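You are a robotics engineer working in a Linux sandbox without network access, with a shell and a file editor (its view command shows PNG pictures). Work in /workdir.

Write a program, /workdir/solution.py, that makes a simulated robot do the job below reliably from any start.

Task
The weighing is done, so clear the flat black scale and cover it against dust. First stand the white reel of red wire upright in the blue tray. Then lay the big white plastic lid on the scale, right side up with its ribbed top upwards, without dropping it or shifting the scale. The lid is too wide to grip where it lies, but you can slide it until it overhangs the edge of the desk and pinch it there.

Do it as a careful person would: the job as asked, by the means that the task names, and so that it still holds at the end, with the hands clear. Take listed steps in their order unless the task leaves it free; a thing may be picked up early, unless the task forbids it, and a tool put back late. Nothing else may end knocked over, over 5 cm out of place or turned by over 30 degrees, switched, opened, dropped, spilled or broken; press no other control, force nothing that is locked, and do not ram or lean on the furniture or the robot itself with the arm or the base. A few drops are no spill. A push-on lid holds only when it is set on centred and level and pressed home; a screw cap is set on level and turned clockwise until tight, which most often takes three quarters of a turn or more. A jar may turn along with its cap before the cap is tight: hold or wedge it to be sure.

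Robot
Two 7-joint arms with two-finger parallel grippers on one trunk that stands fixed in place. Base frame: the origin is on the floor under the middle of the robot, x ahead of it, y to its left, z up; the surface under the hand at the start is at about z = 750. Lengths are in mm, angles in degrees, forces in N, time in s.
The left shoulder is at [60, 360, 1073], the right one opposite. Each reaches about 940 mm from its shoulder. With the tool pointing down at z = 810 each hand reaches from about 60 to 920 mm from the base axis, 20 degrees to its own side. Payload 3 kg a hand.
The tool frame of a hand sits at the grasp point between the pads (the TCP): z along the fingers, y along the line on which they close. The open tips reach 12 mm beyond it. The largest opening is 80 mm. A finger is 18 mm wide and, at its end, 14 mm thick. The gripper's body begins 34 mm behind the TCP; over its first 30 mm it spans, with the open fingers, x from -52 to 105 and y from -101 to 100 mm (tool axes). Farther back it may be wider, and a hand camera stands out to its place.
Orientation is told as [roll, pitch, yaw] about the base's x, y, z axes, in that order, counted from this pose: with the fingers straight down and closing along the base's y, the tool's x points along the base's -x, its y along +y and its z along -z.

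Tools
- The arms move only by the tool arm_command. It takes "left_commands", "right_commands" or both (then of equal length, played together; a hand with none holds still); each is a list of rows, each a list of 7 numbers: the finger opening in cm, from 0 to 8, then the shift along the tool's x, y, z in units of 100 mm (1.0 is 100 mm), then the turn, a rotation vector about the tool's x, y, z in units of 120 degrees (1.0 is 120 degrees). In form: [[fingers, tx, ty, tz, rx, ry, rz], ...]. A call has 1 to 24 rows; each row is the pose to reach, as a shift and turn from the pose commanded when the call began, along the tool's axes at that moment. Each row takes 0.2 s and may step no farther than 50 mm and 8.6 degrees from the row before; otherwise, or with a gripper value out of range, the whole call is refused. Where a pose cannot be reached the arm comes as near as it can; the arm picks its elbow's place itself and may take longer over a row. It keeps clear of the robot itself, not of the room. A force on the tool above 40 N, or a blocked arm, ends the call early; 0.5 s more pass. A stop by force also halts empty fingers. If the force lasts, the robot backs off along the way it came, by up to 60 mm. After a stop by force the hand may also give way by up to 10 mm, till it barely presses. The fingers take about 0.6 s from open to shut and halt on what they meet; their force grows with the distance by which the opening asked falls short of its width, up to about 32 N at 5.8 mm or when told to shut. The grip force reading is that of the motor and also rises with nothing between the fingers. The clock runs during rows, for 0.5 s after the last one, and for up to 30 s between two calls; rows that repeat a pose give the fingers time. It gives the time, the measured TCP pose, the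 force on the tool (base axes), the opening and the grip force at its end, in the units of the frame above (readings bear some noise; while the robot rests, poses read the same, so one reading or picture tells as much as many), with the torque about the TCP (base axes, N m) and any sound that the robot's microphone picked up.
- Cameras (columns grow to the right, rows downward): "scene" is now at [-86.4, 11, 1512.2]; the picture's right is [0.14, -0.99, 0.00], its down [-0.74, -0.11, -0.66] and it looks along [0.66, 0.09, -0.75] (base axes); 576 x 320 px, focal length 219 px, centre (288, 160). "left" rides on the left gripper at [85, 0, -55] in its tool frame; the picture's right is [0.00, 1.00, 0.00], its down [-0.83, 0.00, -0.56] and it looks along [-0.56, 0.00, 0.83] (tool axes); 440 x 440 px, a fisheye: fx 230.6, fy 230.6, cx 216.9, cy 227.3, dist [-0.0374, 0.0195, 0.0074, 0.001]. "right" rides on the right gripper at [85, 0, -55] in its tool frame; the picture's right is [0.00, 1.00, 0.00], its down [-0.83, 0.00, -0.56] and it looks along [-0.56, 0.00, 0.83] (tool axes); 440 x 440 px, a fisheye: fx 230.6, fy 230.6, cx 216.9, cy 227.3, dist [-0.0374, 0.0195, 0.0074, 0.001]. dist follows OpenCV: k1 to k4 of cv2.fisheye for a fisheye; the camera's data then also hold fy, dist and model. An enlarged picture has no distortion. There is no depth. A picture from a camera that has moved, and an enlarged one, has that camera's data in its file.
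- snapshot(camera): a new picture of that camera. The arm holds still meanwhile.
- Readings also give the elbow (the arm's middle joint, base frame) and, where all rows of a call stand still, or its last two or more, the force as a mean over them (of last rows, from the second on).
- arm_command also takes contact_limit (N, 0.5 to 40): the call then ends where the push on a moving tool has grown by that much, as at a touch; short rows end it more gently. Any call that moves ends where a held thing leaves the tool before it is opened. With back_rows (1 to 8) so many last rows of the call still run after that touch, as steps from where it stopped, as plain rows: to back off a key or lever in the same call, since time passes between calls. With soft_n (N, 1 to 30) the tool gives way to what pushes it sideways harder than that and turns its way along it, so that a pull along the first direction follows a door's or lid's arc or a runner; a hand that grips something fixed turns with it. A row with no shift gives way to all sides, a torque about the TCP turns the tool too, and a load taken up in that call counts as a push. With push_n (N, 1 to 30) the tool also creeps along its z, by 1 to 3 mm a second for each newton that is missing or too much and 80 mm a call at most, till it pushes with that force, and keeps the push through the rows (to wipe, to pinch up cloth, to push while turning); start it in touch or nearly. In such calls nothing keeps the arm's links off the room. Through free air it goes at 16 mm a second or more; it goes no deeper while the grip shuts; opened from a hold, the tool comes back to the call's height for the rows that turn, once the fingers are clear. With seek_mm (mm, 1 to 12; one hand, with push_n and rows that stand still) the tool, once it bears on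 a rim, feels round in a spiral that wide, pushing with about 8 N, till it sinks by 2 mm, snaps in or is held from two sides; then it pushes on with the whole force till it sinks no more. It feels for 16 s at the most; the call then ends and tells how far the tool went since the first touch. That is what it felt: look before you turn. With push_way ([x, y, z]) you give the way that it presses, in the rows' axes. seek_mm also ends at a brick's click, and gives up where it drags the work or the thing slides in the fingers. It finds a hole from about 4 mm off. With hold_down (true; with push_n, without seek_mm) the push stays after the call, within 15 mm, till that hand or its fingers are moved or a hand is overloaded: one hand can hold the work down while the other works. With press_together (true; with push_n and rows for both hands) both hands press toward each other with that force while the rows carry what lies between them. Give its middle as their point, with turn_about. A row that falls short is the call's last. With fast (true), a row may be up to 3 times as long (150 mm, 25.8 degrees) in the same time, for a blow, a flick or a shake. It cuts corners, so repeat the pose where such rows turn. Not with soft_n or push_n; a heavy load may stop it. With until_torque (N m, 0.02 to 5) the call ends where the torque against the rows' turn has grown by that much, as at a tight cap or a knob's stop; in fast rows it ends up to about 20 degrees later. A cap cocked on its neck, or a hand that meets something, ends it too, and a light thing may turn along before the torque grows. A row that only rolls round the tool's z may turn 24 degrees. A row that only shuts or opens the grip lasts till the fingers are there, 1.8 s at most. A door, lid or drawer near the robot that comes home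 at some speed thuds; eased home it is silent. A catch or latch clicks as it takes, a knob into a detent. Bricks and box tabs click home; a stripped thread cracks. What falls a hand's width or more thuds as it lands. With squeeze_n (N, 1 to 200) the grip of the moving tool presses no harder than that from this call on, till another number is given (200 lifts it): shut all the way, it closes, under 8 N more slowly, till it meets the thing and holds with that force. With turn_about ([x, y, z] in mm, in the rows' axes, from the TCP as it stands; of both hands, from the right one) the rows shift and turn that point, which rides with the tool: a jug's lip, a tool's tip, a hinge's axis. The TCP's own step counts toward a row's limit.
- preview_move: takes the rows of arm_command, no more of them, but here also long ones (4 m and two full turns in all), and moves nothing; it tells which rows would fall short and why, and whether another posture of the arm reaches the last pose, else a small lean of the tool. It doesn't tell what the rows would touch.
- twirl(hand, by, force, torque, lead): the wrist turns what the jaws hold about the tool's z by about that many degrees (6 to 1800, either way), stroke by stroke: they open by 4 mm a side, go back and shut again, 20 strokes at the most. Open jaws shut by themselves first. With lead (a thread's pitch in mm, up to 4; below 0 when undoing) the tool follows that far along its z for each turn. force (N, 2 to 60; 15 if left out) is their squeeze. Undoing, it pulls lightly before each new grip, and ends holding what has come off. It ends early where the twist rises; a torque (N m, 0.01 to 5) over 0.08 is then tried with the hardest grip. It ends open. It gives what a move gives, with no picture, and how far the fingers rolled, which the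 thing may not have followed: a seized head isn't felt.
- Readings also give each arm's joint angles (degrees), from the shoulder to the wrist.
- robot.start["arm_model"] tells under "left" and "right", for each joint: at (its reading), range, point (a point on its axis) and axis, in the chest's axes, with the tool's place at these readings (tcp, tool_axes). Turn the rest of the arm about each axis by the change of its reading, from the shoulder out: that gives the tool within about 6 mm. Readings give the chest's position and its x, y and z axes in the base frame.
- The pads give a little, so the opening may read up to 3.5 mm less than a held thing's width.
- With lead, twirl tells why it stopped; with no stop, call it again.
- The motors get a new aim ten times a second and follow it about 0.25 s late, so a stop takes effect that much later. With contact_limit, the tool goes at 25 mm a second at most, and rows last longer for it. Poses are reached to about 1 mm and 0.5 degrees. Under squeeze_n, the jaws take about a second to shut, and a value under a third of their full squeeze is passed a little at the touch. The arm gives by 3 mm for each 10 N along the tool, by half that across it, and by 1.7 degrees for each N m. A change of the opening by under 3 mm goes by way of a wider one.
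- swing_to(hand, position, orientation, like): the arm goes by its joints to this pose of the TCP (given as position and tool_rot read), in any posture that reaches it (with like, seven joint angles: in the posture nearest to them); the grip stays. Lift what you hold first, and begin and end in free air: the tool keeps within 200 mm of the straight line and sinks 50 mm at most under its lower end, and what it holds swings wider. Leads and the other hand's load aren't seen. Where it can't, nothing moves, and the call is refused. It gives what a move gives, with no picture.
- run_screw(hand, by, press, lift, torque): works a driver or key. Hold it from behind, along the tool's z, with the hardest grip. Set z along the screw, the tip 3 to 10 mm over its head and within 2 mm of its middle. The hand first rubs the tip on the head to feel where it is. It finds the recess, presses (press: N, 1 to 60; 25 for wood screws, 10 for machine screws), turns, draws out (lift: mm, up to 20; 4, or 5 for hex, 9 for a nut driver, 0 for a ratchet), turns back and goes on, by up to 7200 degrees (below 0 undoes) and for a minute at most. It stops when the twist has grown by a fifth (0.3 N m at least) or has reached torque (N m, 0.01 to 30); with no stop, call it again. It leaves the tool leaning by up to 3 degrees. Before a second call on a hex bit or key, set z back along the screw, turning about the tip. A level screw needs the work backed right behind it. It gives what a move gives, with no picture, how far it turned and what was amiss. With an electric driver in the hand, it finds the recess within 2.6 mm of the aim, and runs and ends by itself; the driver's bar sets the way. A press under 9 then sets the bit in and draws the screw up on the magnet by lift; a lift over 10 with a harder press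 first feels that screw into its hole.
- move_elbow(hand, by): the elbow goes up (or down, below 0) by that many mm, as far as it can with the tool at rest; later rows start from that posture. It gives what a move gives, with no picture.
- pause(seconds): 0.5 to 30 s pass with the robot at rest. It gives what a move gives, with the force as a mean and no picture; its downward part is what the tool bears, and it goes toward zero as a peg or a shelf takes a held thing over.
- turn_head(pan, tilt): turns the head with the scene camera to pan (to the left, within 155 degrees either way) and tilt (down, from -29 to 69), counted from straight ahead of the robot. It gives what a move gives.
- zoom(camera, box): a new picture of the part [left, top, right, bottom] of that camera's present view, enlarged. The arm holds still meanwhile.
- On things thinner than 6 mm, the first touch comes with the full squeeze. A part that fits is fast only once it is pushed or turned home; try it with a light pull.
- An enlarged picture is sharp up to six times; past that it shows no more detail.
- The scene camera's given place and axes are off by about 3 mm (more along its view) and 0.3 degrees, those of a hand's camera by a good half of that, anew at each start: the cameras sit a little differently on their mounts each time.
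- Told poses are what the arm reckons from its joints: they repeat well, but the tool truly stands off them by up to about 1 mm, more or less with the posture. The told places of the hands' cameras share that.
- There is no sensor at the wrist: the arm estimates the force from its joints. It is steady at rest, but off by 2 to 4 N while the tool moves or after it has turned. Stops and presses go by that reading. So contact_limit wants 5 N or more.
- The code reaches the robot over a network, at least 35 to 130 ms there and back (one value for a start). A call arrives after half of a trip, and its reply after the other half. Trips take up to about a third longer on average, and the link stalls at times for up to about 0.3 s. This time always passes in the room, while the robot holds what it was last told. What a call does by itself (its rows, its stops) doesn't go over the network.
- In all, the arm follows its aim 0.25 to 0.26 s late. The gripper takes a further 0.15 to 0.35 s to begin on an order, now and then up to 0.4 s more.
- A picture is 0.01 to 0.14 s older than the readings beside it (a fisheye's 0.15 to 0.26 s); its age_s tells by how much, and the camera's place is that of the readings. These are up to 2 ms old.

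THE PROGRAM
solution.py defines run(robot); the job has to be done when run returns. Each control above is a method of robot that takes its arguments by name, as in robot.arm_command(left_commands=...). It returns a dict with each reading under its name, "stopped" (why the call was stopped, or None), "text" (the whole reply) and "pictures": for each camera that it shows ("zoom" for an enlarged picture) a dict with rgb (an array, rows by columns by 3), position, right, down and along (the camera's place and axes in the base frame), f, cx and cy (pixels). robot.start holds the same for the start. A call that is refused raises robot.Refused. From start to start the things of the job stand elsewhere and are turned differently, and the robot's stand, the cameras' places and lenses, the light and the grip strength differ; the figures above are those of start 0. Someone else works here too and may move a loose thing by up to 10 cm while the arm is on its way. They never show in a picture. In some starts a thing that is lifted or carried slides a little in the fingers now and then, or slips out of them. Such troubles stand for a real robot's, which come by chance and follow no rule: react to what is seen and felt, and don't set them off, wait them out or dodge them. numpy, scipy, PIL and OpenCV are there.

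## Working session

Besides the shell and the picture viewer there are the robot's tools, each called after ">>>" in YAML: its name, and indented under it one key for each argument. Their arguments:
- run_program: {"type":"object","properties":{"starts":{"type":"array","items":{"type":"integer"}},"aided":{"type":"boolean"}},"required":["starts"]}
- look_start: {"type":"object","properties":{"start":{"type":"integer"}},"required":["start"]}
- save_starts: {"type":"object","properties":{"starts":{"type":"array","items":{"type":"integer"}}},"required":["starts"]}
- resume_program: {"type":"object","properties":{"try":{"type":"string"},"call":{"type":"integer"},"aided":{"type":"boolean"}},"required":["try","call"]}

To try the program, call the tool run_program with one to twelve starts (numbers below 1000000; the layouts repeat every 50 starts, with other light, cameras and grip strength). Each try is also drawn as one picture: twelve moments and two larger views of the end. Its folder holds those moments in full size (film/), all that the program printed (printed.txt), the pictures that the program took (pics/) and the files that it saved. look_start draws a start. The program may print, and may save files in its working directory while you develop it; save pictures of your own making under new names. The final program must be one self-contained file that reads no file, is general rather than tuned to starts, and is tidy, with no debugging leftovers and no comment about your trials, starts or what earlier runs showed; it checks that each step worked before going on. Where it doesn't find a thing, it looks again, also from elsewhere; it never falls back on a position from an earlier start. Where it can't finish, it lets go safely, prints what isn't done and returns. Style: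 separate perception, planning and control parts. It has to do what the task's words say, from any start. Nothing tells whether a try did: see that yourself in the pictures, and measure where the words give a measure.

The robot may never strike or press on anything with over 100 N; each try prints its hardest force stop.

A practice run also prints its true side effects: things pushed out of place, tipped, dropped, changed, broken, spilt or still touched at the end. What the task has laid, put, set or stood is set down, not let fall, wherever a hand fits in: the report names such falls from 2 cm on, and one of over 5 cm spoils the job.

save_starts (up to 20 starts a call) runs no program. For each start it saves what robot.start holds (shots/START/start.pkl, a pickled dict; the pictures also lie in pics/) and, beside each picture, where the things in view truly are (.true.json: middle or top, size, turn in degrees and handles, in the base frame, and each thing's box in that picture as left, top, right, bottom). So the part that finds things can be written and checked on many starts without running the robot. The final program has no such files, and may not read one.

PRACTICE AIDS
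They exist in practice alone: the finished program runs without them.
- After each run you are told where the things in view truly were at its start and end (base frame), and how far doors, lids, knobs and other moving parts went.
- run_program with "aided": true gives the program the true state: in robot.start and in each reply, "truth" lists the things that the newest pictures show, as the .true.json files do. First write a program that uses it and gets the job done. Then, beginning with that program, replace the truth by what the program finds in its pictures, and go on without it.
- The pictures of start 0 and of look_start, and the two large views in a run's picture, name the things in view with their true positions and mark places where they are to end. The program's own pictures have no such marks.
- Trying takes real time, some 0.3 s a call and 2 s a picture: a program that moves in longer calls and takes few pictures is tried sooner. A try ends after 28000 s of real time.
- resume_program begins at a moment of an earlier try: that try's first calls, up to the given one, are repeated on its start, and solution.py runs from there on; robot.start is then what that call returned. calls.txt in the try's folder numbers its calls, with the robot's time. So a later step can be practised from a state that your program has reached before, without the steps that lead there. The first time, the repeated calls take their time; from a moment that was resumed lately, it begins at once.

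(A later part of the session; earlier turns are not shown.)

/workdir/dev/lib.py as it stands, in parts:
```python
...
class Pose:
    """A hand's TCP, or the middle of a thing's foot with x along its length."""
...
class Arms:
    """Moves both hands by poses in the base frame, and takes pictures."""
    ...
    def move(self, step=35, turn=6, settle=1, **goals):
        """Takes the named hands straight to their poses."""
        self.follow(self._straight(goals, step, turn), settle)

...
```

```bash
cd /workdir; cat src/c_planning.py src/d_control.py
```

```text
# =============================================================================
# Planning
# =============================================================================

SHOULDERS = {"left": np.array([60.0, 360.0, 1073.0]), "right": np.array([60.0, -360.0, 1073.0])}
FINGERS_DOWN = np.diag([-1.0, 1.0, -1.0])
DOWNWARD_REACH = 765.0  # from a shoulder, level, with the fingers down at the desk
NEAREST_REACH = 330.0
VANTAGE_REACH = 730.0
LEANING_REACH = 895.0
OPEN, SHUT = 80.0, 0.0
TIP = 12.0              # from the TCP to the finger tips
FINGER_HALF_WIDTH = 9.0

TRAY_FLOOR = 2.0
REEL_GRIP_HEIGHT = 29.0     # of the TCP: the pads are on the wire, under the upper flange
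REEL_GRIP_SETBACK = 6.0     # of the TCP from the reel's axis, so that the palm clears it
REEL_CARRY_Z = DESK_Z + 42  # of the reel's foot
REEL_LEAN = 35.0            # puts the hand camera straight above the reel

HOLD_HEIGHT = 20.0    # of the TCP above the desk, with the fingers beside the lid
HOLD_OPENINGS = (OPEN, 50.0)  # a wide one guides the lid best, a narrow one needs less room
LANDING_PLAY = 11.0   # between the fingers and the lid while they come down beside it
ELBOW_ROOM = np.array([30.0, -45.0, 0.0])  # from the pinch's spot to where the lid can turn

OVERHANG = 46.0       # of the lid beyond the desk's edge, for the pinch
PINCH_LEAST_X = 327.0  # of the TCP: any nearer, and the wrist meets the robot's body
PINCH_DEPTH = 21.0    # of the TCP behind the lid's edge: the skirt hooks behind the pad
PINCH_HEIGHT = 20.0   # of the TCP above the lid's foot
PINCH_PITCH = 11.0    # the flattest that the hand can lie at the height of the desk
HOOK_PITCH = 35.0     # steep enough for the lower finger to pass the lid's edge
LID_CARRY_Z = DESK_Z + 32  # of the lid's lowest point, well above the tare button
RELEASE_SETBACK = 15.0     # of the TCP from the desk's edge, so that the lower finger can sink
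TARE_RELIEF = 34.0    # the lid lies this far off the button's end, or its weight would press it


def down_hand(point, yaw=0.0):
    return Pose(np.array(point, float), about_z(yaw) @ FINGERS_DOWN)


def within(reach, hand, point):
    """The point, drawn in level towards the hand's shoulder until it is within reach of it."""
    excess = max(level_distance(point, SHOULDERS[hand]) - reach, 0)
    return point - excess * heading(bearing(point - SHOULDERS[hand]))


def vantage(hand, point):
    """A pose from which the hand's camera looks down on point and all round it."""
    above = np.array([max(point[0] + 20, 430), point[1], DESK_Z + 330])
    return down_hand(within(VANTAGE_REACH, hand, above))


def parked(hand):
    return down_hand([450, 1.5 * SHOULDERS[hand][1], DESK_Z + 350])


def leaning_hand(point, standoff=0.0):
    """The right hand, leaning away from its shoulder, standoff short of point."""
    out, lean = heading(bearing(point - SHOULDERS["right"])), np.radians(REEL_LEAN)
    z = np.sin(lean) * out - np.cos(lean) * UP
    x = np.cos(lean) * out + np.sin(lean) * UP
    return Pose(point - standoff * z, np.column_stack([x, np.cross(z, x), z]))


def reel_grip(foot):
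    """Where the TCP is to be to grip a reel that stands at foot."""
    out = heading(bearing(foot - SHOULDERS["right"]))
    return foot + REEL_GRIP_HEIGHT * UP - REEL_GRIP_SETBACK * out


def pinching_hand(point, yaw, pitch):
    """The right hand pointing along yaw and pitch below level, one finger above the other."""
    z = np.cos(np.radians(pitch)) * heading(yaw) - np.sin(np.radians(pitch)) * UP
    x = heading(yaw + 90)
    return Pose(np.array(point, float), np.column_stack([x, np.cross(z, x), z]))


def joints_like(posture, point):
    """Rough joint angles of the right arm that tell its three postures apart."""
    out = bearing(point - SHOULDERS["right"])
    return {"down": [out, 10, 0, 120, 0, 50, out],
            "leaning": [out, 30, 0, 110, 0, 70, -180],
            "pinching": [76, 15, 0, 143, -100, 70, -112]}[posture]


def stands_in(reel, tray):
    inside = TRAY.distance(tray, reel.position) < -(REEL.corner - 4)
    return inside and reel.position[2] < DESK_Z + TRAY_FLOOR + 10


def reel_spot(tray):
    """Where the reel is to hang before it is set down: over the tray's middle, or as near."""
    middle = tray.at_height(REEL_CARRY_Z).position
    return middle + np.clip(within(LEANING_REACH, "right", middle) - middle, -14, 14)


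def reel_route(start, end, lid):
    """The corner of a way from start to end that keeps the reel from passing over the lid."""
    aside = heading(bearing(end - start) + 90)
    aside *= np.sign(aside @ (start - lid.position))
    for bulge in (0, 30, 60, 90):
        corner = (start + end) / 2 + bulge * aside
        way = np.vstack([np.linspace(start, corner, 10), np.linspace(corner, end, 10)])
        if LID.distance(lid, way).min() > REEL.corner + 10:
            break
    return corner


def squared(lid, edge):
    """The same lid, with its own x along the side that is to face the robot."""
    turn = edge.yaw + 90 - lid.yaw
    return Pose(lid.position, lid.rotation @ about_z(turn - wrap(turn, 180)))


def skew(lid, other):
    return wrap(other.yaw - lid.yaw, 180)


def gap(lid, shape, pose):
    """The level distance between the lid and another thing; below 0 where they overlap."""
    return float(LID.distance(lid, shape.rim(pose)).min())


def near_side(lid, edge):
    """The middle of the foot of the lid's side that faces the robot."""
    return squared(lid, edge).to_base([0, LID.width / 2, 0])


def in_line(lid, spot, margin):
    """Whether the lid overhangs the desk's edge as far and as squarely as it would at spot."""
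    return abs(spot.to_local(lid.position)[1]) < margin and abs(skew(lid, spot)) < margin / 2


def pinch_spot(scale, edge):
    """Where the lid is slid to: beside the scale, with a long side beyond the desk's edge."""
    aside = SCALE.extent(scale, edge.rotation[:, 1]) + 25 + LID.length / 2
    middle = edge.to_base([LID.width / 2 - OVERHANG, edge.to_local(scale.position)[1] - aside, 0])
    middle[0] = max(middle[0], PINCH_LEAST_X + 2 - PINCH_DEPTH + LID.width / 2)
    return Pose.level(*middle, edge.yaw + 90)


def cover_spot(scale):
    """Where the lid is to end."""
    return Pose.level(*scale.to_base([-TARE_RELIEF, 0, 0])[:2], DESK_Z, scale.yaw)


def covers(lid, scale):
    return LID.distance(lid, SCALE.rim(scale)).max() < -4 and lid.tilt < 2.5


def lid_track(lid, end, scale, tray):
    """Small steps of the lid from where it lies to end, bent away from the scale and the tray."""
    turn = np.linalg.norm(lid.turn_to(end))
    count = int(max(level_distance(lid.position, end.position) / 7, turn / 2)) + 1
    track = [lid]
    for share in np.arange(1, count + 1) / count:
        pose = lid.towards(end, share)
        for shape, place, away in ((SCALE, scale, heading(-90)), (TRAY, tray, heading(180))):
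            room = min(15, gap(lid, shape, place), gap(end, shape, place)) - 1
            while gap(pose, shape, place) < room:
                pose = pose.shifted(away)
        track.append(pose)
    return track


@dataclass(frozen=True)
class Hold:
    """Two hands astride opposite corners of the lid, with a finger on each side of each."""
    corner: tuple   # the signs of the left hand's corner in the lid's frame
    opening: float

    def poses(self, lid, play=0.0):
        """The hands' poses, play short of touching the lid."""
        core = np.array([LID.length / 2 - LID.corner, LID.width / 2 - LID.corner, 0])
        radius = np.sqrt((LID.corner + play) ** 2 - (self.opening / 2) ** 2) + FINGER_HALF_WIDTH
        poses = {}
        for hand, side in (("left", 1), ("right", -1)):
            signs = side * np.array([*self.corner, 0])
            out = lid.rotation @ signs / np.sqrt(2)
            point = lid.to_base(signs * core) + radius * out + HOLD_HEIGHT * UP
            poses[hand] = down_hand(point, bearing(out))
        return poses

    def fits(self, lid, scale, tray, play=0.0):
        """Whether the hands reach the lid, with their fingers clear of the scale and the tray."""
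        hands = self.poses(lid, play)
        fingers = np.vstack([pose.to_base(np.outer((-1, 1), [0, self.opening / 2 + 7, 0]))
                             for pose in hands.values()])
        reaches = [level_distance(hands[hand].position, SHOULDERS[hand]) for hand in hands]
        return (NEAREST_REACH < min(reaches) and max(reaches) < DOWNWARD_REACH
                and hands["left"].position[1] > hands["right"].position[1] + 130
                and SCALE.distance(scale, fingers).min() > 16
                and TRAY.distance(tray, fingers).min() > 16)

    def paths(self, track):
        """For each hand: where it lands, how it takes the lid along the track, where it leaves."""
        stages = [self.poses(track[0], LANDING_PLAY), *map(self.poses, track),
                  self.poses(track[-1], LANDING_PLAY)]
        paths = {}
        for hand, shoulder in SHOULDERS.items():
            path = [stage[hand] for stage in stages]
            middle = path[len(path) // 2]
            if middle.rotation[:, 0] @ (middle.position - shoulder) > 0:
                path = [pose.turned(about_z(180), pose.position) for pose in path]
            paths[hand] = path
        return paths


def plan_shove(lid, spot, scale, tray):
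    """A hold and a track by which two hands bring the lid much nearer to spot, or None."""
    def way_left(pose):
        return level_distance(pose.position, spot.position) + 3.5 * abs(skew(pose, spot))

    turn = skew(lid, spot)
    turns = (turn, turn - 180 * np.sign(turn)) if abs(turn) > 60 else (turn,)
    tracks = [lid_track(lid, Pose.level(*end, lid.yaw + turn), scale, tray)
              for turn, end in product(turns, (spot.position, spot.position + ELBOW_ROOM))]
    best, least = None, max(way_left(lid) - 40, way_left(lid) / 2)
    for opening in HOLD_OPENINGS:
        for corner, whole in product(product((1, -1), (1, -1)), tracks):
            hold = Hold(corner, opening)
            track = list(takewhile(lambda pose: hold.fits(pose, scale, tray), whole))
            while track and not hold.fits(track[-1], scale, tray, LANDING_PLAY):
                track.pop()
            if track and way_left(track[-1]) < least and hold.fits(lid, scale, tray, LANDING_PLAY):
                best, least = (hold, track), way_left(track[-1])
        if best:
            break
    return best


def plan_drag(lid, spot, scale, tray):
    """From where to where the right hand, pressed on the lid, draws it a little towards room."""
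    hand = down_hand(lid.position + [40, 30, 0])
    track = lid_track(lid, Pose(spot.position + ELBOW_ROOM, lid.rotation), scale, tray)
    return hand, hand.carried(lid, track[:6][-1])


def resting(lid):
    """The lid at the height at which its lowest point is on the desk."""
    return lid.shifted(UP * (DESK_Z - LID.rim(lid)[:, 2].min()))


def plan_pinch(lid, edge, goal):
    """The point and the yaw of the pinch.

    The fingers point at the lid's middle, from far enough to the right that the wrist
    will clear the left arm's foot at the goal.
    """
    lid = squared(resting(lid), edge)
    slant = np.arcsin(np.clip((goal.position[1] - 185) / 350, 0, 0.3))
    inward = LID.width / 2 - PINCH_DEPTH
    point = lid.to_base([-inward * np.tan(slant), inward, PINCH_HEIGHT])
    point[0] = max(point[0], PINCH_LEAST_X)
    return point, lid.yaw - 90 + np.degrees(slant)


def hook_pose(point, yaw, lid, edge):
    """The open hand, steep, with its lower finger just outside the lid's edge near point."""
    lid = squared(lid, edge)
    along = lid.to_local(point)[0]
    outside = lid.to_base([along, LID.width / 2 - 2, 0])
    return pinching_hand([*outside[:2], point[2]], yaw, HOOK_PITCH)


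def plan_release(hand, lid, goal, edge):
    """The point and the yaw at which the hand lets the held lid down.

    That is as near the goal as the hand gets with its lower finger clear of the desk.
    """
    yaw = bearing(hand.rotation[:, 2]) + skew(lid, goal)
    point = hand.carried(squared(lid, edge), squared(goal, edge)).position
    too_far = max(edge.to_local(point)[0] + RELEASE_SETBACK, 0)
    return point - too_far * edge.rotation[:, 0], yaw


def carrying_hand(point, yaw):
    """The hand that holds the lid at point, as flat as the arm can lay it at that height."""
    pitch = np.interp(point[2] - DESK_Z, (30, 37, 50, 65, 81), (PINCH_PITCH, 9, 7, 4, 1))
    return pinching_hand(point, yaw, pitch)


def plan_lowering(point, yaw, lead):
    """Hand poses that set the lid's far side down, lead beyond its place, then its near side."""
    return [carrying_hand([point[0] + share * lead, point[1], DESK_Z + height], yaw)
            for share, height in ((1.0, 65), (0.7, 50), (0.3, 37), (0.0, 30))
            if DESK_Z + height < point[2]]


def plan_nudge(lid, goal, edge):
    """From where to where the open fingers push the lid's near side, so that it ends at goal."""
    frame = Pose.level(*near_side(goal, edge), squared(goal, edge).yaw - 90)
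    behind, aside, _ = frame.to_local(near_side(lid, edge))
    correction = np.clip(aside, 0.25 * behind, -0.25 * behind)
    height = TIP + 6
    start = frame.to_base([behind - FINGER_HALF_WIDTH - 16, aside, height])
    end = frame.to_base([-FINGER_HALF_WIDTH - 2, aside - correction, height])
    return down_hand(start, frame.yaw), down_hand(end, frame.yaw)


# =============================================================================
# Control
# =============================================================================

ROWS_PER_CALL = 24


class Setback(Exception):
    """A step did not work out; it may on another attempt."""


class Arms:
    """Moves both hands by poses in the base frame, and takes pictures."""

    def __init__(self, robot):
        self.robot = robot
        self.reading = robot.start
        self.aim = {hand: self.pose(hand) for hand in SHOULDERS}
        self.opening = {hand: OPEN for hand in SHOULDERS}
        self.posture = "down"  # of the right arm

    def pose(self, hand):
        turn = Rotation.from_euler("xyz", self.reading[hand + "_tool_rot"], degrees=True)
        return Pose(np.array(self.reading[hand + "_position"], float),
                    turn.as_matrix() @ FINGERS_DOWN)

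    def width(self, hand):
        return self.reading[hand + "_width"]

    def look(self, camera):
        picture = self.robot.snapshot(camera=camera)["pictures"][camera]
        return View(picture, self.width(camera) if camera in SHOULDERS else None)

    def _row(self, hand, pose):
        aim = self.aim[hand]
        shift, turn = aim.to_local(pose.position) / 100, aim.turn_to(pose) / 120
        return [float(value) for value in (self.opening[hand] / 10, *shift, *turn)]

    def _send(self, rows, ends, **options):
        """Runs one call. Gives why it stopped early, or None."""
        try:
            self.reading = self.robot.arm_command(
                **{hand + "_commands": rows[hand] for hand in rows}, **options)
        except self.robot.Refused as refusal:
            raise Setback(f"a move was refused: {refusal}") from refusal
        short = "out of reach" in self.reading["text"]
        stopped = self.reading["stopped"]
        self.aim.update({hand: self.pose(hand) for hand in ends} if short or stopped else ends)
        miss = max(np.linalg.norm(self.aim[hand].position - ends[hand].position) for hand in ends)
        if short and not stopped and miss > 4:
            raise Setback("a hand fell short of its pose")
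        return stopped

    def _run(self, paths, **options):
        for first in range(0, len(next(iter(paths.values()))), ROWS_PER_CALL):
            part = {hand: path[first:first + ROWS_PER_CALL] for hand, path in paths.items()}
            rows = {hand: [self._row(hand, pose) for pose in path] for hand, path in part.items()}
            stopped = self._send(rows, {hand: path[-1] for hand, path in part.items()}, **options)
            if stopped:
                return stopped
        return None

    def _straight(self, goals, step, turn):
        count = max(max(np.linalg.norm(goal.position - self.aim[hand].position) / step,
                        np.linalg.norm(self.aim[hand].turn_to(goal)) / turn, 1)
                    for hand, goal in goals.items())
        shares = np.arange(1, np.ceil(count) + 1) / np.ceil(count)
        return {hand: [self.aim[hand].towards(goal, share) for share in shares]
                for hand, goal in goals.items()}

    def follow(self, paths, settle=0, **options):
        """Takes the hands through their poses together, a row for each."""
        stopped = self._run({hand: path + path[-1:] * settle for hand, path in paths.items()},
                            **options)
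        if stopped:
            raise Setback(stopped)

    def move(self, step=35, turn=6, settle=1, **goals):
        """Takes the named hands straight to their poses."""
        self.follow(self._straight(goals, step, turn), settle)

    def feel(self, force, step=2, **goals):
        """Moves the named hands slowly. Tells whether one met something on the way."""
        return bool(self._run(self._straight(goals, step, 2), contact_limit=force))

    def grip(self, hand, opening, settle=2, **options):
        self.opening[hand] = opening
        self.follow({hand: [self.aim[hand]]}, settle, **options)

    def ease_open(self, hand, opening):
        """Opens slowly, so that what rests on a finger sinks with it."""
        for width in np.arange(self.width(hand) + 4, opening, 4):
            self.grip(hand, width, settle=0)

    def reach(self, posture, pose):
        """Takes the right hand to a pose in free air, in the named posture of its arm."""
        if posture == self.posture:
            self.move(right=pose)
            return
        angles = Rotation.from_matrix(pose.rotation @ FINGERS_DOWN).as_euler("xyz", degrees=True)
        try:
            self.reading = self.robot.swing_to(
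                hand="right", position=pose.position.tolist(), orientation=angles.tolist(),
                like=joints_like(posture, pose.position))
        except self.robot.Refused as refusal:
            raise Setback(f"a swing was refused: {refusal}") from refusal
        self.aim["right"] = self.pose("right")
        if self.reading["stopped"]:
            raise Setback(self.reading["stopped"])
        self.posture = posture

    def rise(self, z):
        """Takes each hand that is lower than z straight up to it."""
        goals = {hand: aim.at_height(z) for hand, aim in self.aim.items()
                 if aim.position[2] < z - 1}
        if goals:
            self.move(step=25, settle=0, **goals)
```

```bash
cd /workdir; cat src/e_job.py src/z_dev.py
```

```text
# =============================================================================
# The job
# =============================================================================

CLEAR_Z = DESK_Z + 150  # a TCP at this height passes over everything that is handled
REEL_WIDTHS = (40, 70)  # what the fingers read with the reel between them
LID_WIDTHS = (3, 28)
ATTEMPTS = 5


class Job:
    def __init__(self, robot):
        self.robot = robot
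        self.arms = Arms(robot)
        self.scale = self.tray = self.lid = self.reel = self.edge = None
        self.held = None   # the shape that the right hand's fingers are round
        self.alarm = None  # where the lid was to be when it last seemed to have been moved

    def clear_hands(self):
        """Takes the empty hands up, to open wide as they next move."""
        self.arms.rise(CLEAR_Z)
        self.arms.opening.update(left=OPEN, right=OPEN)

    # ----- Looking -----------------------------------------------------------

    def survey(self):
        """Finds the scale, the tray and the lid anywhere on the desk."""
        found = {}
        middle = Pose.level(650, 0, DESK_Z)

        def search(view):
            for shape in (SCALE, LID, TRAY):
                pose = found.get(shape) or locate(view, shape, middle, 480)
                if pose:
                    found[shape] = pose

        self.clear_hands()
        for x, left, right in ((500, 220, -200), (660, 300, -80), (560, 60, -340)):
            self.arms.move(left=vantage("left", [x, left]), right=vantage("right", [x, right]))
            search(self.arms.look("right"))
            search(self.arms.look("left"))
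            if len(found) == 3:
                break
        else:
            self.arms.move(left=parked("left"), right=parked("right"))
            self.robot.turn_head(pan=0, tilt=50)
            search(self.arms.look("scene"))
        for shape in (SCALE, LID, TRAY):
            if shape not in found:
                raise Setback(f"the {shape.name} was not found")
        self.scale, self.lid, self.tray = (found[shape].at_height(DESK_Z)
                                           for shape in (SCALE, LID, TRAY))

    def views_over(self, hand, point):
        """Pictures from above point and, if more are asked for, from round about."""
        for shift in ((0, 0, 0), (-60, 50, 0), (60, -50, 0), (-60, -90, 0)):
            self.arms.move(**{hand: vantage(hand, point + shift)})
            yield self.arms.look(hand)

    def find_lid(self, hand, guess=None):
        guess = guess or self.lid
        for view in self.views_over(hand, guess.position):
            lid = locate(view, LID, guess, 250)
            if lid:
                self.lid = lid
                return lid
        raise Setback("the lid was not found")

    def measure_scale(self):
        """Measures the bare scale and the desk's edge before it."""
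        for view in self.views_over("left", self.scale.position):
            scale = locate(view.without(LID, self.lid), SCALE, self.scale, 200)
            edge = scale and locate_desk_edge(view, scale)
            if edge:
                self.scale, self.edge = facing_display(view, scale).at_height(DESK_Z), edge
                return
        raise Setback("the scale and the desk's edge were not found")

    def find_lid_and_scale(self):
        lid = self.find_lid("right")
        if self.edge is None or gap(lid, SCALE, self.scale) > 0:
            self.measure_scale()

    def find_reel(self, guess):
        """Looks for the reel round a guessed pose, with the right hand leaning over it."""
        for standoff, shift in ((140, (0, 0, 0)), (220, (0, 0, 0)), (200, (-60, -70, 0))):
            grip = reel_grip(guess.position + shift)
            self.arms.reach("leaning", leaning_hand(grip, standoff))
            view = self.arms.look("right")
            for z in (guess.position[2], DESK_Z, DESK_Z + SCALE.height):
                reel = locate(view, REEL, guess.at_height(z), standoff + 40)
                if reel:
                    self.reel = reel
                    return reel
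        raise Setback("the reel was not found standing")

    # ----- The reel ----------------------------------------------------------

    def stand_reel_in_tray(self):
        self.arms.move(left=parked("left"))
        if self.reel_stands_in_tray():
            return
        self.pick_reel()
        self.carry_reel()
        self.set_reel_down()
        if not self.reel_stands_in_tray():
            raise Setback("the reel does not stand in the tray")

    def reel_stands_in_tray(self):
        reel = self.find_reel(self.reel or self.scale.shifted(SCALE.height * UP))
        if level_distance(reel.position, self.tray.position) < 200:
            view = self.arms.look("right").without(REEL, reel)
            tray = locate(view, TRAY, self.tray, 150, least_seen=0.4)
            self.tray = (tray or self.tray).at_height(DESK_Z)
        return stands_in(reel, self.tray)

    def pick_reel(self):
        """Closes in on the reel, looking again at each stage, and grips it."""
        arms = self.arms
        arms.grip("right", OPEN, settle=0)
        for _ in range(ATTEMPTS):
            aimed = self.reel
            grip = reel_grip(aimed.position)
            arms.move(right=leaning_hand(grip, 65))
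            self.reel = locate(arms.look("right"), REEL, aimed, 130) or self.find_reel(aimed)
            if level_distance(self.reel.position, aimed.position) > 8:
                continue
            aimed = self.reel
            grip = reel_grip(aimed.position)
            if not arms.feel(right=leaning_hand(grip), force=12, step=5):
                seen = locate(arms.look("right"), REEL, aimed, 40, least_seen=0.3)
                if seen and level_distance(seen.position, aimed.position) < 6:
                    break
            arms.move(right=leaning_hand(grip, 65), step=15)
        else:
            raise Setback("the fingers did not get round the reel")
        self.held = REEL
        arms.grip("right", SHUT, squeeze_n=200)
        self.check_hold(REEL_WIDTHS)

    def check_hold(self, widths):
        if not widths[0] < self.arms.width("right") < widths[1]:
            self.arms.grip("right", SHUT)
        if not widths[0] < self.arms.width("right") < widths[1]:
            raise Setback(f"the {self.held.name} is not in the fingers")

    def move_reel(self, position, step):
        """Takes the held reel's foot to position, then looks at how it hangs."""
        arms = self.arms
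        before = arms.aim["right"]
        grip = before.position + position - self.reel.position
        try:
            arms.move(right=leaning_hand(grip), step=step)
        finally:
            self.reel = self.reel.carried(before, arms.aim["right"])
        self.check_hold(REEL_WIDTHS)
        view = arms.look("right")
        self.reel = locate(view, REEL, self.reel, 30, least_seen=0.3) or self.reel
        return view

    def carry_reel(self):
        """Carries the reel low until it hangs over the middle of the tray."""
        self.move_reel(self.reel.at_height(REEL_CARRY_Z).position, step=10)
        start = self.reel.at_height(REEL_CARRY_Z).position
        self.move_reel(reel_route(start, reel_spot(self.tray), self.lid), step=25)
        for _ in range(ATTEMPTS):
            view = self.move_reel(reel_spot(self.tray), step=25)
            tray = locate(view.without(REEL, self.reel), TRAY, self.tray, 150, least_seen=0.3)
            self.tray = (tray or self.find_tray()).at_height(DESK_Z)
            if tray and level_distance(self.reel.position, reel_spot(tray)) < 6:
                return
        raise Setback("the reel did not get over the tray")

    def find_tray(self):
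        """Draws the held reel back from where the tray was, and looks for the tray."""
        for back in ((-110, 0, 0), (-130, 90, 0)):
            view = self.move_reel(reel_spot(self.tray) + back, step=25)
            tray = locate(view.without(REEL, self.reel), TRAY, self.tray, 200, least_seen=0.3)
            if tray:
                return tray
        raise Setback("the tray was not found")

    def set_reel_down(self):
        """Lowers the reel until it stands, lets go and draws back."""
        arms = self.arms
        before = arms.aim["right"]
        for _ in range(2):
            lowest = arms.aim["right"].at_height(DESK_Z + REEL_GRIP_HEIGHT - 6)
            holding = arms.width("right") > REEL_WIDTHS[0]
            if not holding or arms.feel(right=lowest, force=5):
                break
        self.reel = self.reel.carried(before, arms.aim["right"]).at_height(DESK_Z)
        arms.grip("right", OPEN)
        self.held = None
        arms.move(right=leaning_hand(arms.aim["right"].position, 110), step=20)

    # ----- The lid -----------------------------------------------------------

    def cover_scale(self):
        self.point_right_hand_down()
        self.find_lid_and_scale()
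        if not covers(self.lid, self.scale):
            self.slide_lid_out()
            self.pinch_lid()
            self.carry_lid()
            self.lay_lid_down()
        self.centre_lid()

    def point_right_hand_down(self):
        arms = self.arms
        arms.move(left=parked("left"))
        if arms.posture != "down":
            x, y, _ = arms.aim["right"].position
            over = np.array([np.clip(x, 400, 650), np.clip(y, -200, 100), CLEAR_Z + 50])
            arms.move(right=Pose(over, arms.aim["right"].rotation) if arms.posture == "leaning"
                      else pinching_hand([350, 60, CLEAR_Z], 0, 25))
            arms.reach("down", down_hand(over))

    def slide_lid_out(self):
        """Slides the lid until a long side overhangs the desk's edge beside the scale."""
        for margin in (4, 7, 7, 7, 8, 8, 9, 9):
            lid, spot = self.lid.flat(), pinch_spot(self.scale, self.edge)
            if gap(lid, SCALE, self.scale) < -10:
                if in_line(lid, spot, 22):
                    return
                raise Setback("the lid lies on part of the scale and cannot be pinched there")
            if in_line(lid, spot, margin) and -14 < lid.position[1] - spot.position[1] < 30:
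                return
            shove = self.lid.tilt < 2.5 and plan_shove(lid, spot, self.scale, self.tray)
            if shove:
                self.shove_lid(*shove)
            else:
                self.drag_lid(*plan_drag(lid, spot, self.scale, self.tray))
            self.clear_hands()
            self.arms.move(left=vantage("left", self.scale.position))
            self.find_lid_and_scale()
        raise Setback("the lid did not slide to the desk's edge")

    def shove_lid(self, hold, track):
        """Sets the hands astride two corners of the lid and slides it along between them."""
        arms, paths = self.arms, hold.paths(track)
        landings = {hand: path[0] for hand, path in paths.items()}
        arms.opening.update(left=hold.opening, right=hold.opening)
        arms.move(**{hand: pose.at_height(CLEAR_Z) for hand, pose in landings.items()})
        arms.move(**{hand: pose.shifted(35 * UP) for hand, pose in landings.items()}, step=25)
        if self.lid_has_moved() or arms.feel(**landings, force=8, step=5) or self.lid_has_moved():
            return
        arms.move(**{hand: path[1] for hand, path in paths.items()}, step=4, settle=0)
        before = arms.aim["right"]
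        try:
            arms.follow({hand: path[2:-1] for hand, path in paths.items()}, settle=2)
        finally:
            self.lid = self.lid.carried(before, arms.aim["right"])
        arms.move(**{hand: path[-1] for hand, path in paths.items()}, step=5, settle=0)

    def drag_lid(self, start, end):
        """Presses the right hand's finger tips on the lid and draws it along."""
        arms = self.arms
        top = DESK_Z + LID.height + TIP
        arms.move(right=start.at_height(CLEAR_Z), left=vantage("left", self.scale.position))
        arms.move(right=start.at_height(top + 28), step=25)
        if arms.feel(right=start.at_height(top - 12), force=5) and not self.lid_has_moved():
            pressing = arms.pose("right").position[2] - 3.2
            arms.move(right=start.at_height(pressing))
            arms.feel(right=end.at_height(pressing), force=20, step=3)

    def lid_has_moved(self):
        """Checks, with both hands' cameras, whether somebody has moved the lid meanwhile.

        Where a look from above has shown an alarm to be false, it is not raised again.
        """
        if self.alarm and level_distance(self.alarm.position, self.lid.position) < 5:
            return False
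        views = [self.arms.look(hand) for hand in SHOULDERS]
        fit = fit_outline(views, LID, self.lid.flat(), SLIDING)
        moved = fit.support < 0.45 or level_distance(fit.pose.position, self.lid.position) > 14
        self.alarm = self.lid if moved else None
        return moved

    def pinch_lid(self):
        """Hooks the lower finger under the lid's overhanging side and grips."""
        arms = self.arms
        arms.move(left=parked("left"))
        arms.move(right=down_hand([450, -100, CLEAR_Z + 50]))
        arms.reach("pinching", pinching_hand([340, 40, CLEAR_Z], 0, 15))
        point, yaw = plan_pinch(self.find_lid("left"), self.edge, cover_spot(self.scale))
        arms.move(right=hook_pose(point, yaw, self.lid, self.edge).shifted(70 * UP))
        lid = self.find_lid("left")
        margin = 22 if gap(lid, SCALE, self.scale) < 0 else 11
        if not in_line(lid, pinch_spot(self.scale, self.edge), margin):
            raise Setback("the lid no longer overhangs as the pinch needs")
        point, yaw = plan_pinch(lid, self.edge, cover_spot(self.scale))
        hook = hook_pose(point, yaw, lid, self.edge)
        arms.move(right=hook.shifted(70 * UP), settle=0)
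        if arms.feel(right=hook, force=12, step=5):
            raise Setback("the finger met something beside the lid")
        self.held = LID
        arms.move(right=pinching_hand(point, yaw, PINCH_PITCH), step=5, turn=4)
        arms.grip("right", SHUT, settle=1, squeeze_n=7)
        arms.grip("right", SHUT, squeeze_n=200)
        self.check_hold(LID_WIDTHS)

    def move_lid(self, *poses, step, turn=2):
        """Moves the hand that holds the lid."""
        arms = self.arms
        before = arms.aim["right"]
        try:
            for pose in poses:
                arms.move(right=pose, step=step, turn=turn)
        finally:
            after = arms.aim["right"]
            turned = about_z(bearing(after.rotation[:, 2]) - bearing(before.rotation[:, 2]))
            self.lid = self.lid.turned(turned, before.position)
            self.lid = self.lid.shifted(after.position - before.position)
        self.check_hold(LID_WIDTHS)

    def carry_lid(self):
        """Lifts the lid just clear of the scale and carries it there, along the desk's edge."""
        arms = self.arms
        hand = arms.aim["right"]
        yaw = bearing(hand.rotation[:, 2])
        self.move_lid(*(carrying_hand(hand.at_height(DESK_Z + height).position, yaw)
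                        for height in (50, 76)), step=8)
        goal = cover_spot(self.scale)
        for _ in range(2 * ATTEMPTS):
            lid, hand = self.find_lid("left"), arms.aim["right"]
            if lid.tilt > 12:
                raise Setback("the lid hangs too steeply in the fingers")
            sag = LID_CARRY_Z - LID.rim(lid)[:, 2].min()
            point, yaw = plan_release(hand, lid, goal, self.edge)
            way = (point - hand.position) * [1, 1, 0]
            if np.linalg.norm(way) < 4 and abs(skew(lid, goal)) < 1.5:
                return
            if abs(sag) > 5:
                # Raising the hand also flattens it, which lifts the far side as much again.
                self.move_lid(carrying_hand(hand.position + 0.6 * sag * UP,
                                            bearing(hand.rotation[:, 2])), step=8)
            else:
                self.move_lid(carrying_hand(hand.position + way, yaw), step=18)
        raise Setback("the lid did not get over the scale")

    def lay_lid_down(self, lead=10):
        """Sets the lid's far side on the desk, lets the near side sink, and unhooks."""
        arms = self.arms
        hand = arms.aim["right"]
        yaw = bearing(hand.rotation[:, 2])
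        if LID_WIDTHS[0] < arms.width("right") < LID_WIDTHS[1]:
            self.move_lid(*plan_lowering(hand.position, yaw, lead), step=4, turn=1)
            arms.ease_open("right", 48)
        arms.grip("right", OPEN)
        hand = arms.aim["right"]
        lid = self.find_lid("left", self.lid.flat())
        point = hand.at_height(min(hand.position[2], DESK_Z + PINCH_HEIGHT + 4)).position
        hook = hook_pose(point, yaw, lid, self.edge)
        arms.move(right=hook, step=5, turn=4)
        self.held = None
        arms.move(right=hook.at_height(DESK_Z + 110), step=15)

    def centre_lid(self):
        """Pushes the laid lid in from the desk's edge until it is round the scale."""
        arms = self.arms
        goal = cover_spot(self.scale)
        self.point_right_hand_down()
        self.find_lid("right")
        for _ in range(2):
            if (goal.position - self.lid.position) @ self.edge.rotation[:, 0] < 12:
                break
            start, end = plan_nudge(self.lid, goal, self.edge)
            arms.move(right=start.at_height(CLEAR_Z))
            arms.move(right=start.shifted(35 * UP), step=25)
            if not arms.feel(right=start, force=12, step=5):
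                # Slowly: a lid that slides briskly over the tare button trips it.
                arms.feel(right=end, force=12, step=0.7)
                arms.move(right=arms.aim["right"].towards(start, 0.25), step=5, settle=0)
            self.clear_hands()
            self.find_lid("right", goal)
        if not covers(self.lid, self.scale):
            raise Setback("the lid does not cover the scale")

    # ----- The whole ---------------------------------------------------------

    def let_go(self):
        """Sets down what is held and takes both hands up."""
        for _ in range(2):
            try:
                if self.held is REEL:
                    self.set_reel_down()
                elif self.held is LID:
                    self.lay_lid_down(lead=0)
                self.clear_hands()
                return True
            except Setback as setback:
                print(f"While letting go: {setback}.")
        return False

    def attempt(self, step):
        """Does a step, beginning it afresh after a setback. Tells whether it got done."""
        for _ in range(ATTEMPTS):
            try:
                step()
                return True
            except Setback as setback:
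                print(f"Setback: {setback}.")
                if not self.let_go():
                    break
        return False


def run(robot):
    job = Job(robot)
    steps = (("find the scale, the tray and the lid", job.survey),
             ("stand the reel in the tray", job.stand_reel_in_tray),
             ("lay the lid on the scale", job.cover_scale),
             ("see that the reel still stands in the tray", job.stand_reel_in_tray))
    for done, (_, step) in enumerate(steps):
        if not job.attempt(step):
            print("Not done: " + "; ".join(words for words, _ in steps[done:]) + ".")
            return
    print("Done: the reel stands in the tray and the lid covers the scale.")


# ---- development only
_run = run
_LOG = []
_TRUTH = {}
def _log(*a): _LOG.append(' '.join(str(x) for x in a))
class _Proxy:
    def __init__(s, r): s._r = r; s.start = r.start; s.Refused = r.Refused; s.n = 0
    def __getattr__(s, name):
        f = getattr(s._r, name)
        def g(**kw):
            import inspect
            who = [fr.function for fr in inspect.stack()[1:9] if fr.function not in ('_send','_run','follow','g','attempt','<genexpr>')][:3]
            try: rep = f(**kw)
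            except s.Refused as e:
                _log('REFUSED', name, who, e); print('REFUSED', name, who, str(e)[:150]); raise
            s.n += 1
            for t in rep.get('truth') or []:
                if 'centre' in t: _TRUTH[t['name']] = t
            if 'left_position' in rep and name != 'snapshot':
                hs = [h for h in ('left','right') if h+'_commands' in kw or kw.get('hand')==h]
                extra = [l for l in rep['text'].split('\n') if 'reach' in l or 'heard' in l]
                line = '%d t%.0f %s ' % (s.n, rep['time'], '<'.join(who)) + ' | '.join('%s %s w%.1f g%.0f F%s q%s' % (h[0], rep[h+'_position'], rep[h+'_width'], rep[h+'_gripper_force'], rep[h+'_wrist_force'], [int(v) for v in rep[h+'_joint angles']]) for h in hs)
                line += ' %s %s' % (rep['stopped'] or '', ' '.join(extra))
                _log(line)
                if extra or (rep['stopped'] and ('contact_limit' not in kw or '40 N' in rep['stopped'] or 'left' in rep['stopped'].replace('left hand',''))): print('!', s.n, '<'.join(who), (rep['stopped'] or '')[:110], ' '.join(extra)[:160])
            else: _log(s.n, name, kw.get('camera',''), '<'.join(who))
            return rep
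        return g
_NAMES = {'lid':'box lid','scale':'parts scale','tray':'blue board tray','reel':'red wire reel'}
_locate = locate
def locate(view, shape, guess, radius, least_seen=0.6):
    p = _locate(view, shape, guess, radius, least_seen); T = _TRUTH.get(_NAMES[shape.name])
    f = p and fit_outline([view], shape, p)
    _log('    ', shape.name, p and (p.position.round(1).tolist(), round(p.yaw,1), 'tilt %.1f seen %.2f sup %.2f spr %.2f' % (p.tilt, f.seen, f.support, f.spread)), T and ('TRUE', T['centre'], T['yaw'], T['tilt'], T['foot_top_z']) or '')
    return p
_edge = locate_desk_edge
def locate_desk_edge(view, scale):
    e = _edge(view, scale); _log('     edge', e and (e.position.round(1).tolist(), round(e.yaw,2))); return e
_fit = fit_outline
def fit_outline(views, shape, pose, slack=None):
    f = _fit(views, shape, pose, slack)
    if len(views) > 1: _log('     touchfit', (f.pose.position-pose.position).round(1), 'seen %.2f sup %.2f spr %.2f' % (f.seen, f.support, f.spread))
    return f
def run(robot):
    try: _run(_Proxy(robot))
    finally: open('log.txt','w').write('\n'.join(_LOG)+'\n')
```

```bash
cd /workdir; ls runs/034_start1; sed -n '/^8[0-9] /,$p' runs/034_start1/log.txt | cut -c1-260; cat runs/034_start1/printed.txt | tail -20
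```

```text
calls.txt
film
film.png
log.txt
pics
printed.txt
solution.py
80 t134 grip<ease_open<lay_lid_down r [331.2, 185.3, 781.8] w38.0 g0 F[-1.3, 1.3, -0.3] q[78, 49, 3, 108, -96, 80, -112]  
81 t135 grip<ease_open<lay_lid_down r [331.2, 185.3, 781.9] w42.0 g0 F[-1.3, 1.1, -0.5] q[78, 49, 3, 108, -96, 80, -112]  
82 t136 grip<ease_open<lay_lid_down r [331.2, 185.3, 781.9] w46.0 g0 F[-1.1, 0.6, -1.0] q[78, 49, 3, 108, -96, 80, -112]  
83 t138 grip<lay_lid_down<cover_scale r [331.2, 185.3, 781.9] w80.0 g0 F[-0.5, 1.0, -0.6] q[78, 49, 3, 108, -96, 80, -112]  
84 t139 move<views_over<find_lid l [476.8, 187.0, 1080.0] w80.0 g0 F[-0.1, 0.0, -0.5] q[9, -17, 12, 135, 4, 61, 19]  
85 snapshot left look<views_over<find_lid
     lid ([453.6, 188.1, 752.7], 90.4, 'tilt 0.8 seen 1.00 sup 0.98 spr 0.37') ('TRUE', [454.0, 186.0, 764.0], 91.0, 1, [751.0, 778.0])
86 t142 move<lay_lid_down<cover_scale r [305.9, 185.0, 774.4] w80.0 g0 F[-0.7, -0.4, 0.1] q[67, 40, 9, 113, -88, 58, -122]  
87 t144 move<lay_lid_down<cover_scale r [305.9, 184.7, 859.9] w80.0 g0 F[-0.2, -0.7, -0.6] q[65, 29, 11, 118, -83, 58, -130]  
88 t147 move<point_right_hand_down<centre_lid l [449.4, 540.3, 1100.3] w80.0 g0 F[0.2, -1.8, -1.9] q[-7, -22, -16, 137, -6, 65, -19]  
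89 t148 move<point_right_hand_down<centre_lid r [349.6, 59.6, 899.9] w80.0 g0 F[-0.4, 0.5, -1.2] q[62, 13, 7, 140, -96, 60, -119]  
90 t153 reach<point_right_hand_down<centre_lid r [399.9, 99.8, 949.9] w80.0 g0 F[-0.6, -1.8, -1.1] q[53, 12, 0, 121, 0, 46, 53]  
91 t155 move<views_over<find_lid r [473.1, 188.4, 1080.2] w80.0 g0 F[0.4, -1.8, -1.8] q[52, 24, 1, 82, 0, 72, 53]  
92 snapshot right look<views_over<find_lid
     lid ([460.7, 185.3, 745.7], 90.7, 'tilt 0.6 seen 1.00 sup 1.00 spr 0.37') ('TRUE', [454.0, 186.0, 764.0], 91.0, 1, [751.0, 778.0])
93 t158 move<centre_lid<cover_scale r [286.0, 183.7, 899.2] w80.0 g0 F[0.3, -1.3, -0.5] q[64, 20, 3, 118, -1, 41, 69]  
94 t159 move<centre_lid<cover_scale r [286.3, 183.6, 802.8] w80.0 g0 F[-0.8, -1.6, -0.8] q[64, 31, 2, 118, -2, 30, 69]  
95 t161 feel<centre_lid<cover_scale r [286.6, 183.7, 767.9] w80.0 g0 F[0.5, -1.1, 0.1] q[64, 36, 2, 116, -3, 27, 69]  
96 t167 feel<centre_lid<cover_scale r [303.0, 184.7, 767.6] w80.0 g0 F[-0.2, 0.6, -0.3] q[63, 37, 2, 115, -3, 28, 68]  heard: click
97 t172 feel<centre_lid<cover_scale r [319.5, 185.1, 767.8] w80.0 g0 F[-1.4, -0.7, 0.4] q[62, 37, 2, 113, -3, 28, 66]  
98 t178 feel<centre_lid<cover_scale r [337.1, 186.1, 767.9] w80.0 g0 F[0.9, 0.5, -0.8] q[60, 38, 2, 111, -3, 29, 65]  
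99 t181 feel<centre_lid<cover_scale r [346.5, 186.9, 768.0] w80.0 g0 F[-2.6, 0.7, 0.5] q[60, 39, 2, 110, -2, 30, 64]  
100 t183 move<centre_lid<cover_scale r [332.0, 186.1, 768.0] w80.0 g0 F[0.5, 0.6, 0.2] q[61, 38, 2, 112, -3, 29, 65]  
101 t184 move<rise<clear_hands r [331.2, 186.2, 900.6] w80.0 g0 F[-0.2, 0.7, 0.0] q[60, 23, 3, 114, -2, 43, 65]  
102 t187 move<views_over<find_lid r [527.2, 186.7, 1079.4] w80.0 g0 F[-0.7, -0.1, -0.5] q[49, 32, 0, 71, 0, 76, 49]  
103 snapshot right look<views_over<find_lid
     lid ([511.2, 183.0, 746.0], 89.9, 'tilt 0.7 seen 1.00 sup 1.00 spr 0.36') ('TRUE', [505.0, 184.0, 764.0], 90.0, 1, [751.0, 778.0])
104 t188 move<stand_reel_in_tray<run l [450.0, 540.3, 1100.2] w80.0 g0 F[-1.2, -2.0, -1.6] q[-7, -22, -16, 137, -6, 65, -19]  
105 t193 reach<find_reel<reel_stands_in_tray r [715.7, -84.8, 887.3] w80.0 g0 F[-1.8, 1.4, 1.7] q[1, 37, 16, 107, -60, 4, -132]  
106 snapshot right look<find_reel<reel_stands_in_tray
     reel ([795.6, -51.0, 743.7], 62.0, 'tilt 0.0 seen 1.00 sup 1.00 spr 0.18') ('TRUE', [796.0, -48.0, 775.0], -119.0, 0, [752.0, 798.0])
107 snapshot right look<reel_stands_in_tray<stand_reel_in_tray
     tray ([788.9, -53.2, 743.7], 90.1, 'tilt 0.0 seen 0.93 sup 1.00 spr 0.19') ('TRUE', [790.0, -50.0, 761.0], -90.0, 0, [750.0, 772.0])
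! 96 feel<centre_lid<cover_scale  heard: click
Done: the reel stands in the tray and the lid covers the scale.
```

```bash
cd /workdir; for r in runs/034_start*; do echo == $r; grep -A0 "centre_lid" $r/log.txt | grep "feel" | cut -c1-220; done
```

```text
== runs/034_start1
95 t161 feel<centre_lid<cover_scale r [286.6, 183.7, 767.9] w80.0 g0 F[0.5, -1.1, 0.1] q[64, 36, 2, 116, -3, 27, 69]  
96 t167 feel<centre_lid<cover_scale r [303.0, 184.7, 767.6] w80.0 g0 F[-0.2, 0.6, -0.3] q[63, 37, 2, 115, -3, 28, 68]  heard: click
97 t172 feel<centre_lid<cover_scale r [319.5, 185.1, 767.8] w80.0 g0 F[-1.4, -0.7, 0.4] q[62, 37, 2, 113, -3, 28, 66]  
98 t178 feel<centre_lid<cover_scale r [337.1, 186.1, 767.9] w80.0 g0 F[0.9, 0.5, -0.8] q[60, 38, 2, 111, -3, 29, 65]  
99 t181 feel<centre_lid<cover_scale r [346.5, 186.9, 768.0] w80.0 g0 F[-2.6, 0.7, 0.5] q[60, 39, 2, 110, -2, 30, 64]  
== runs/034_start11
170 t259 feel<centre_lid<cover_scale r [332.3, 187.6, 767.6] w80.0 g0 F[0.4, 0.5, 0.2] q[61, 38, 1, 111, -2, 29, 65]  
171 t264 feel<centre_lid<cover_scale r [349.1, 186.8, 767.4] w80.0 g0 F[-2.0, 0.1, 0.2] q[60, 39, 1, 109, -2, 30, 63]  
172 t270 feel<centre_lid<cover_scale r [365.5, 186.1, 767.5] w80.0 g0 F[-0.8, 1.0, -0.4] q[58, 40, 1, 108, -2, 31, 62]  
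173 t275 feel<centre_lid<cover_scale r [382.5, 185.9, 767.8] w80.0 g0 F[-0.1, -0.2, -0.3] q[57, 41, 1, 106, -2, 32, 60]  
174 t280 feel<centre_lid<cover_scale r [397.0, 185.1, 768.1] w80.0 g0 F[-0.6, 0.3, -0.7] q[56, 42, 1, 104, -2, 33, 59]  
== runs/034_start56
94 t154 feel<centre_lid<cover_scale r [277.1, 186.2, 767.7] w79.9 g0 F[1.4, -1.2, -1.5] q[64, 36, 3, 117, -4, 27, 70]  
95 t159 feel<centre_lid<cover_scale r [293.9, 185.8, 768.1] w79.9 g0 F[-0.9, 2.5, 0.0] q[63, 36, 3, 115, -4, 27, 69]  
96 t165 feel<centre_lid<cover_scale r [310.1, 185.5, 767.5] w79.9 g0 F[0.0, -2.1, 0.0] q[61, 37, 3, 114, -4, 28, 67]  
97 t170 feel<centre_lid<cover_scale r [327.4, 185.1, 768.1] w79.9 g0 F[-1.7, -0.3, -1.8] q[60, 38, 3, 112, -4, 29, 66]  
98 t175 feel<centre_lid<cover_scale r [344.2, 184.7, 767.9] w79.9 g0 F[-1.1, -0.2, 0.7] q[59, 39, 3, 110, -4, 30, 64]  
== runs/034_start62
95 t156 feel<centre_lid<cover_scale r [285.8, 236.0, 768.8] w80.1 g0 F[-0.6, 1.2, -0.5] q[66, 41, 3, 105, -3, 32, 71]  
96 t162 feel<centre_lid<cover_scale r [303.1, 236.2, 768.6] w80.1 g0 F[-1.9, -1.2, -2.1] q[64, 42, 3, 103, -3, 33, 70]  
97 t167 feel<centre_lid<cover_scale r [319.6, 236.1, 768.2] w80.1 g0 F[1.0, 0.6, 0.7] q[63, 43, 2, 102, -3, 34, 68]  
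98 t173 feel<centre_lid<cover_scale r [336.3, 236.1, 768.2] w80.1 g0 F[-0.2, 0.7, 1.2] q[62, 44, 2, 100, -3, 35, 67]  
99 t177 feel<centre_lid<cover_scale r [349.0, 235.8, 768.3] w80.1 g0 F[0.2, -0.7, -0.7] q[61, 45, 2, 98, -3, 36, 66]  
== runs/034_start65
114 t192 feel<centre_lid<cover_scale r [333.8, 189.2, 767.8] w79.7 g0 F[-0.7, 0.6, 0.3] q[61, 39, 1, 111, -2, 29, 65]  
115 t197 feel<centre_lid<cover_scale r [350.8, 188.4, 767.7] w79.7 g0 F[-0.2, -1.3, 0.7] q[60, 39, 1, 109, -2, 30, 63]  
116 t202 feel<centre_lid<cover_scale r [367.3, 188.3, 767.8] w79.7 g0 F[-1.4, 1.2, -0.6] q[59, 40, 1, 107, -2, 31, 62]  
117 t208 feel<centre_lid<cover_scale r [384.1, 187.4, 767.9] w79.7 g0 F[-1.3, -0.3, 0.9] q[57, 41, 1, 105, -2, 32, 60]  
118 t212 feel<centre_lid<cover_scale r [396.4, 187.1, 768.0] w79.7 g0 F[-0.5, -0.8, -0.5] q[56, 42, 1, 104, -2, 33, 59]  
== runs/034_start68
97 t160 feel<centre_lid<cover_scale r [282.5, 136.9, 768.0] w80.0 g0 F[-0.4, 0.2, 0.8] q[63, 31, 2, 126, -3, 22, 67]  
98 t166 feel<centre_lid<cover_scale r [298.5, 136.4, 767.7] w80.0 g0 F[-1.9, 0.5, -1.4] q[61, 32, 2, 125, -3, 22, 66]  
99 t171 feel<centre_lid<cover_scale r [315.6, 136.4, 768.0] w80.0 g0 F[-0.5, 0.0, 0.5] q[60, 32, 2, 123, -2, 23, 64]  
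100 t176 feel<centre_lid<cover_scale r [332.1, 136.3, 768.0] w80.0 g0 F[-0.9, 0.0, -0.3] q[58, 33, 2, 121, -2, 24, 63]  
101 t182 feel<centre_lid<cover_scale r [348.5, 135.7, 768.3] w80.0 g0 F[0.0, -0.5, 0.6] q[57, 34, 2, 120, -2, 25, 61]  
== runs/034_start73
94 t162 feel<centre_lid<cover_scale r [282.2, 187.4, 768.7] w79.9 g0 F[0.1, -1.8, -2.4] q[65, 36, 2, 116, -2, 27, 69]  
95 t168 feel<centre_lid<cover_scale r [298.9, 187.8, 768.7] w79.9 g0 F[-1.1, 1.3, 0.1] q[64, 37, 2, 114, -2, 28, 67]  
96 t173 feel<centre_lid<cover_scale r [316.1, 187.9, 768.4] w79.9 g0 F[0.4, -1.9, 0.2] q[62, 37, 2, 113, -2, 29, 66]  
97 t179 feel<centre_lid<cover_scale r [332.4, 187.3, 768.8] w79.9 g0 F[-2.1, 2.6, 1.0] q[61, 38, 2, 111, -2, 29, 64]  
98 t184 feel<centre_lid<cover_scale r [347.4, 187.9, 769.1] w79.9 g0 F[1.1, -2.3, -0.2] q[60, 39, 2, 109, -2, 30, 63]  
== runs/034_start76
93 t160 feel<centre_lid<cover_scale r [380.6, 185.4, 767.8] w79.9 g0 F[-0.6, -1.3, 0.0] q[59, 41, 0, 106, 0, 32, 59]  
94 t165 feel<centre_lid<cover_scale r [397.1, 184.8, 768.2] w79.9 g0 F[-0.5, -0.6, 0.8] q[58, 42, 0, 104, 0, 33, 57]  
95 t170 feel<centre_lid<cover_scale r [413.7, 184.2, 768.0] w79.9 g0 F[-0.8, 1.1, 0.3] q[57, 43, 0, 102, 0, 34, 56]  
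96 t176 feel<centre_lid<cover_scale r [430.4, 183.5, 768.0] w79.9 g0 F[-0.4, 1.4, 1.8] q[55, 44, 0, 100, 0, 35, 55]  
97 t181 feel<centre_lid<cover_scale r [444.7, 183.2, 768.2] w79.9 g0 F[-1.1, -0.5, -1.1] q[54, 45, 0, 98, 0, 36, 54]  
```

```bash
cd /workdir; cat dev/x.sh; ls dev; sed -n 90,100p runs/034_start1/calls.txt | cut -c1-200; ls -t dev/e*.py | head -1 | xargs cat
```

```text
#!/bin/sh
# usage: x.sh script.py  -> solution.py = library + experiment
cd /workdir
cat src/a_head.py src/b_perception.py src/c_planning.py src/d_control.py src/e_job.py $1 > solution.py
D.npy
base.py
base2.py
base3.py
build.sh
colors.py
e1.py
e2.py
e3.py
e4.py
g042.png
g045.png
g047.png
geo.py
k1.py
k2.py
kin.py
lib.py
m.png
mont.py
sub.py
summ.py
t1.py
t10.py
t11.py
t12.py
t2.py
t3.py
t4.py
t5.py
t6.py
t7.py
t8.py
t9.py
x.sh
90 153.2 s swing_to
91 155.1 s arm_command
92 155.2 s snapshot
93 157.7 s arm_command
94 159.4 s arm_command
95 161.4 s arm_command
96 166.9 s arm_command
97 172.3 s arm_command
98 177.7 s arm_command
99 181.2 s arm_command
100 182.6 s arm_command
def run(robot):
    a=Arms(robot)
    def ok(x,y,yaw):
        p=pinching_hand([x,y,772],yaw,11); h=pinching_hand([x-19,y,772],yaw,35)
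        rows=[a._row('right',q) for q in (h.shifted(70*UP),h,h.towards(p,.5),p)]
        r=robot.preview_move(right_commands=rows)
        return r
    print(ok(310,-90,0)['text'][-400:]); print(ok(340,-90,0)['text'][-300:])
    good=lambda r:'short' not in r['text']
    for yl in (-145,-95,-45):
        out=[]
        for yaw in (0,5,10,15,20):
            y=yl-129*np.tan(np.radians(yaw)); lo,hi=270,350
            for _ in range(5):
                m=(lo+hi)/2
                if good(ok(m,y,yaw)): hi=m
                else: lo=m
            out.append(hi)
        print(yl,out)
```

```bash
cd /workdir; cat > dev/e5.py <<'EOF'


def run(robot):
    a = Arms(robot)
    z0 = 768
    x, y, _ = a.aim['right'].position
    rot = a.aim['right'].rotation
    def P(x, z): return Pose(np.array([x, y, z]), rot)
    x = 292
    a.move(right=P(x, z0), step=2)
    out = []
    for k in range(12):
        slope = (0.0, 0.25, -0.25)[k % 3]
        a.move(right=P(x, z0 + (2 if slope < 0 else 0)), step=2)
        zz = a.aim['right'].position[2]
        a.move(right=P(x + 9, zz + 9 * slope), step=3)
        t = a.reading['text']
        c1 = 'click' in t
        a.move(right=P(x + 5, a.aim['right'].position[2]), step=2)
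        c2 = 'click' in a.reading['text']
        out.append((slope, c1, c2))
        x += 5
    print(out)
EOF
dev/x.sh dev/e5.py
```

```text
(no output)
```

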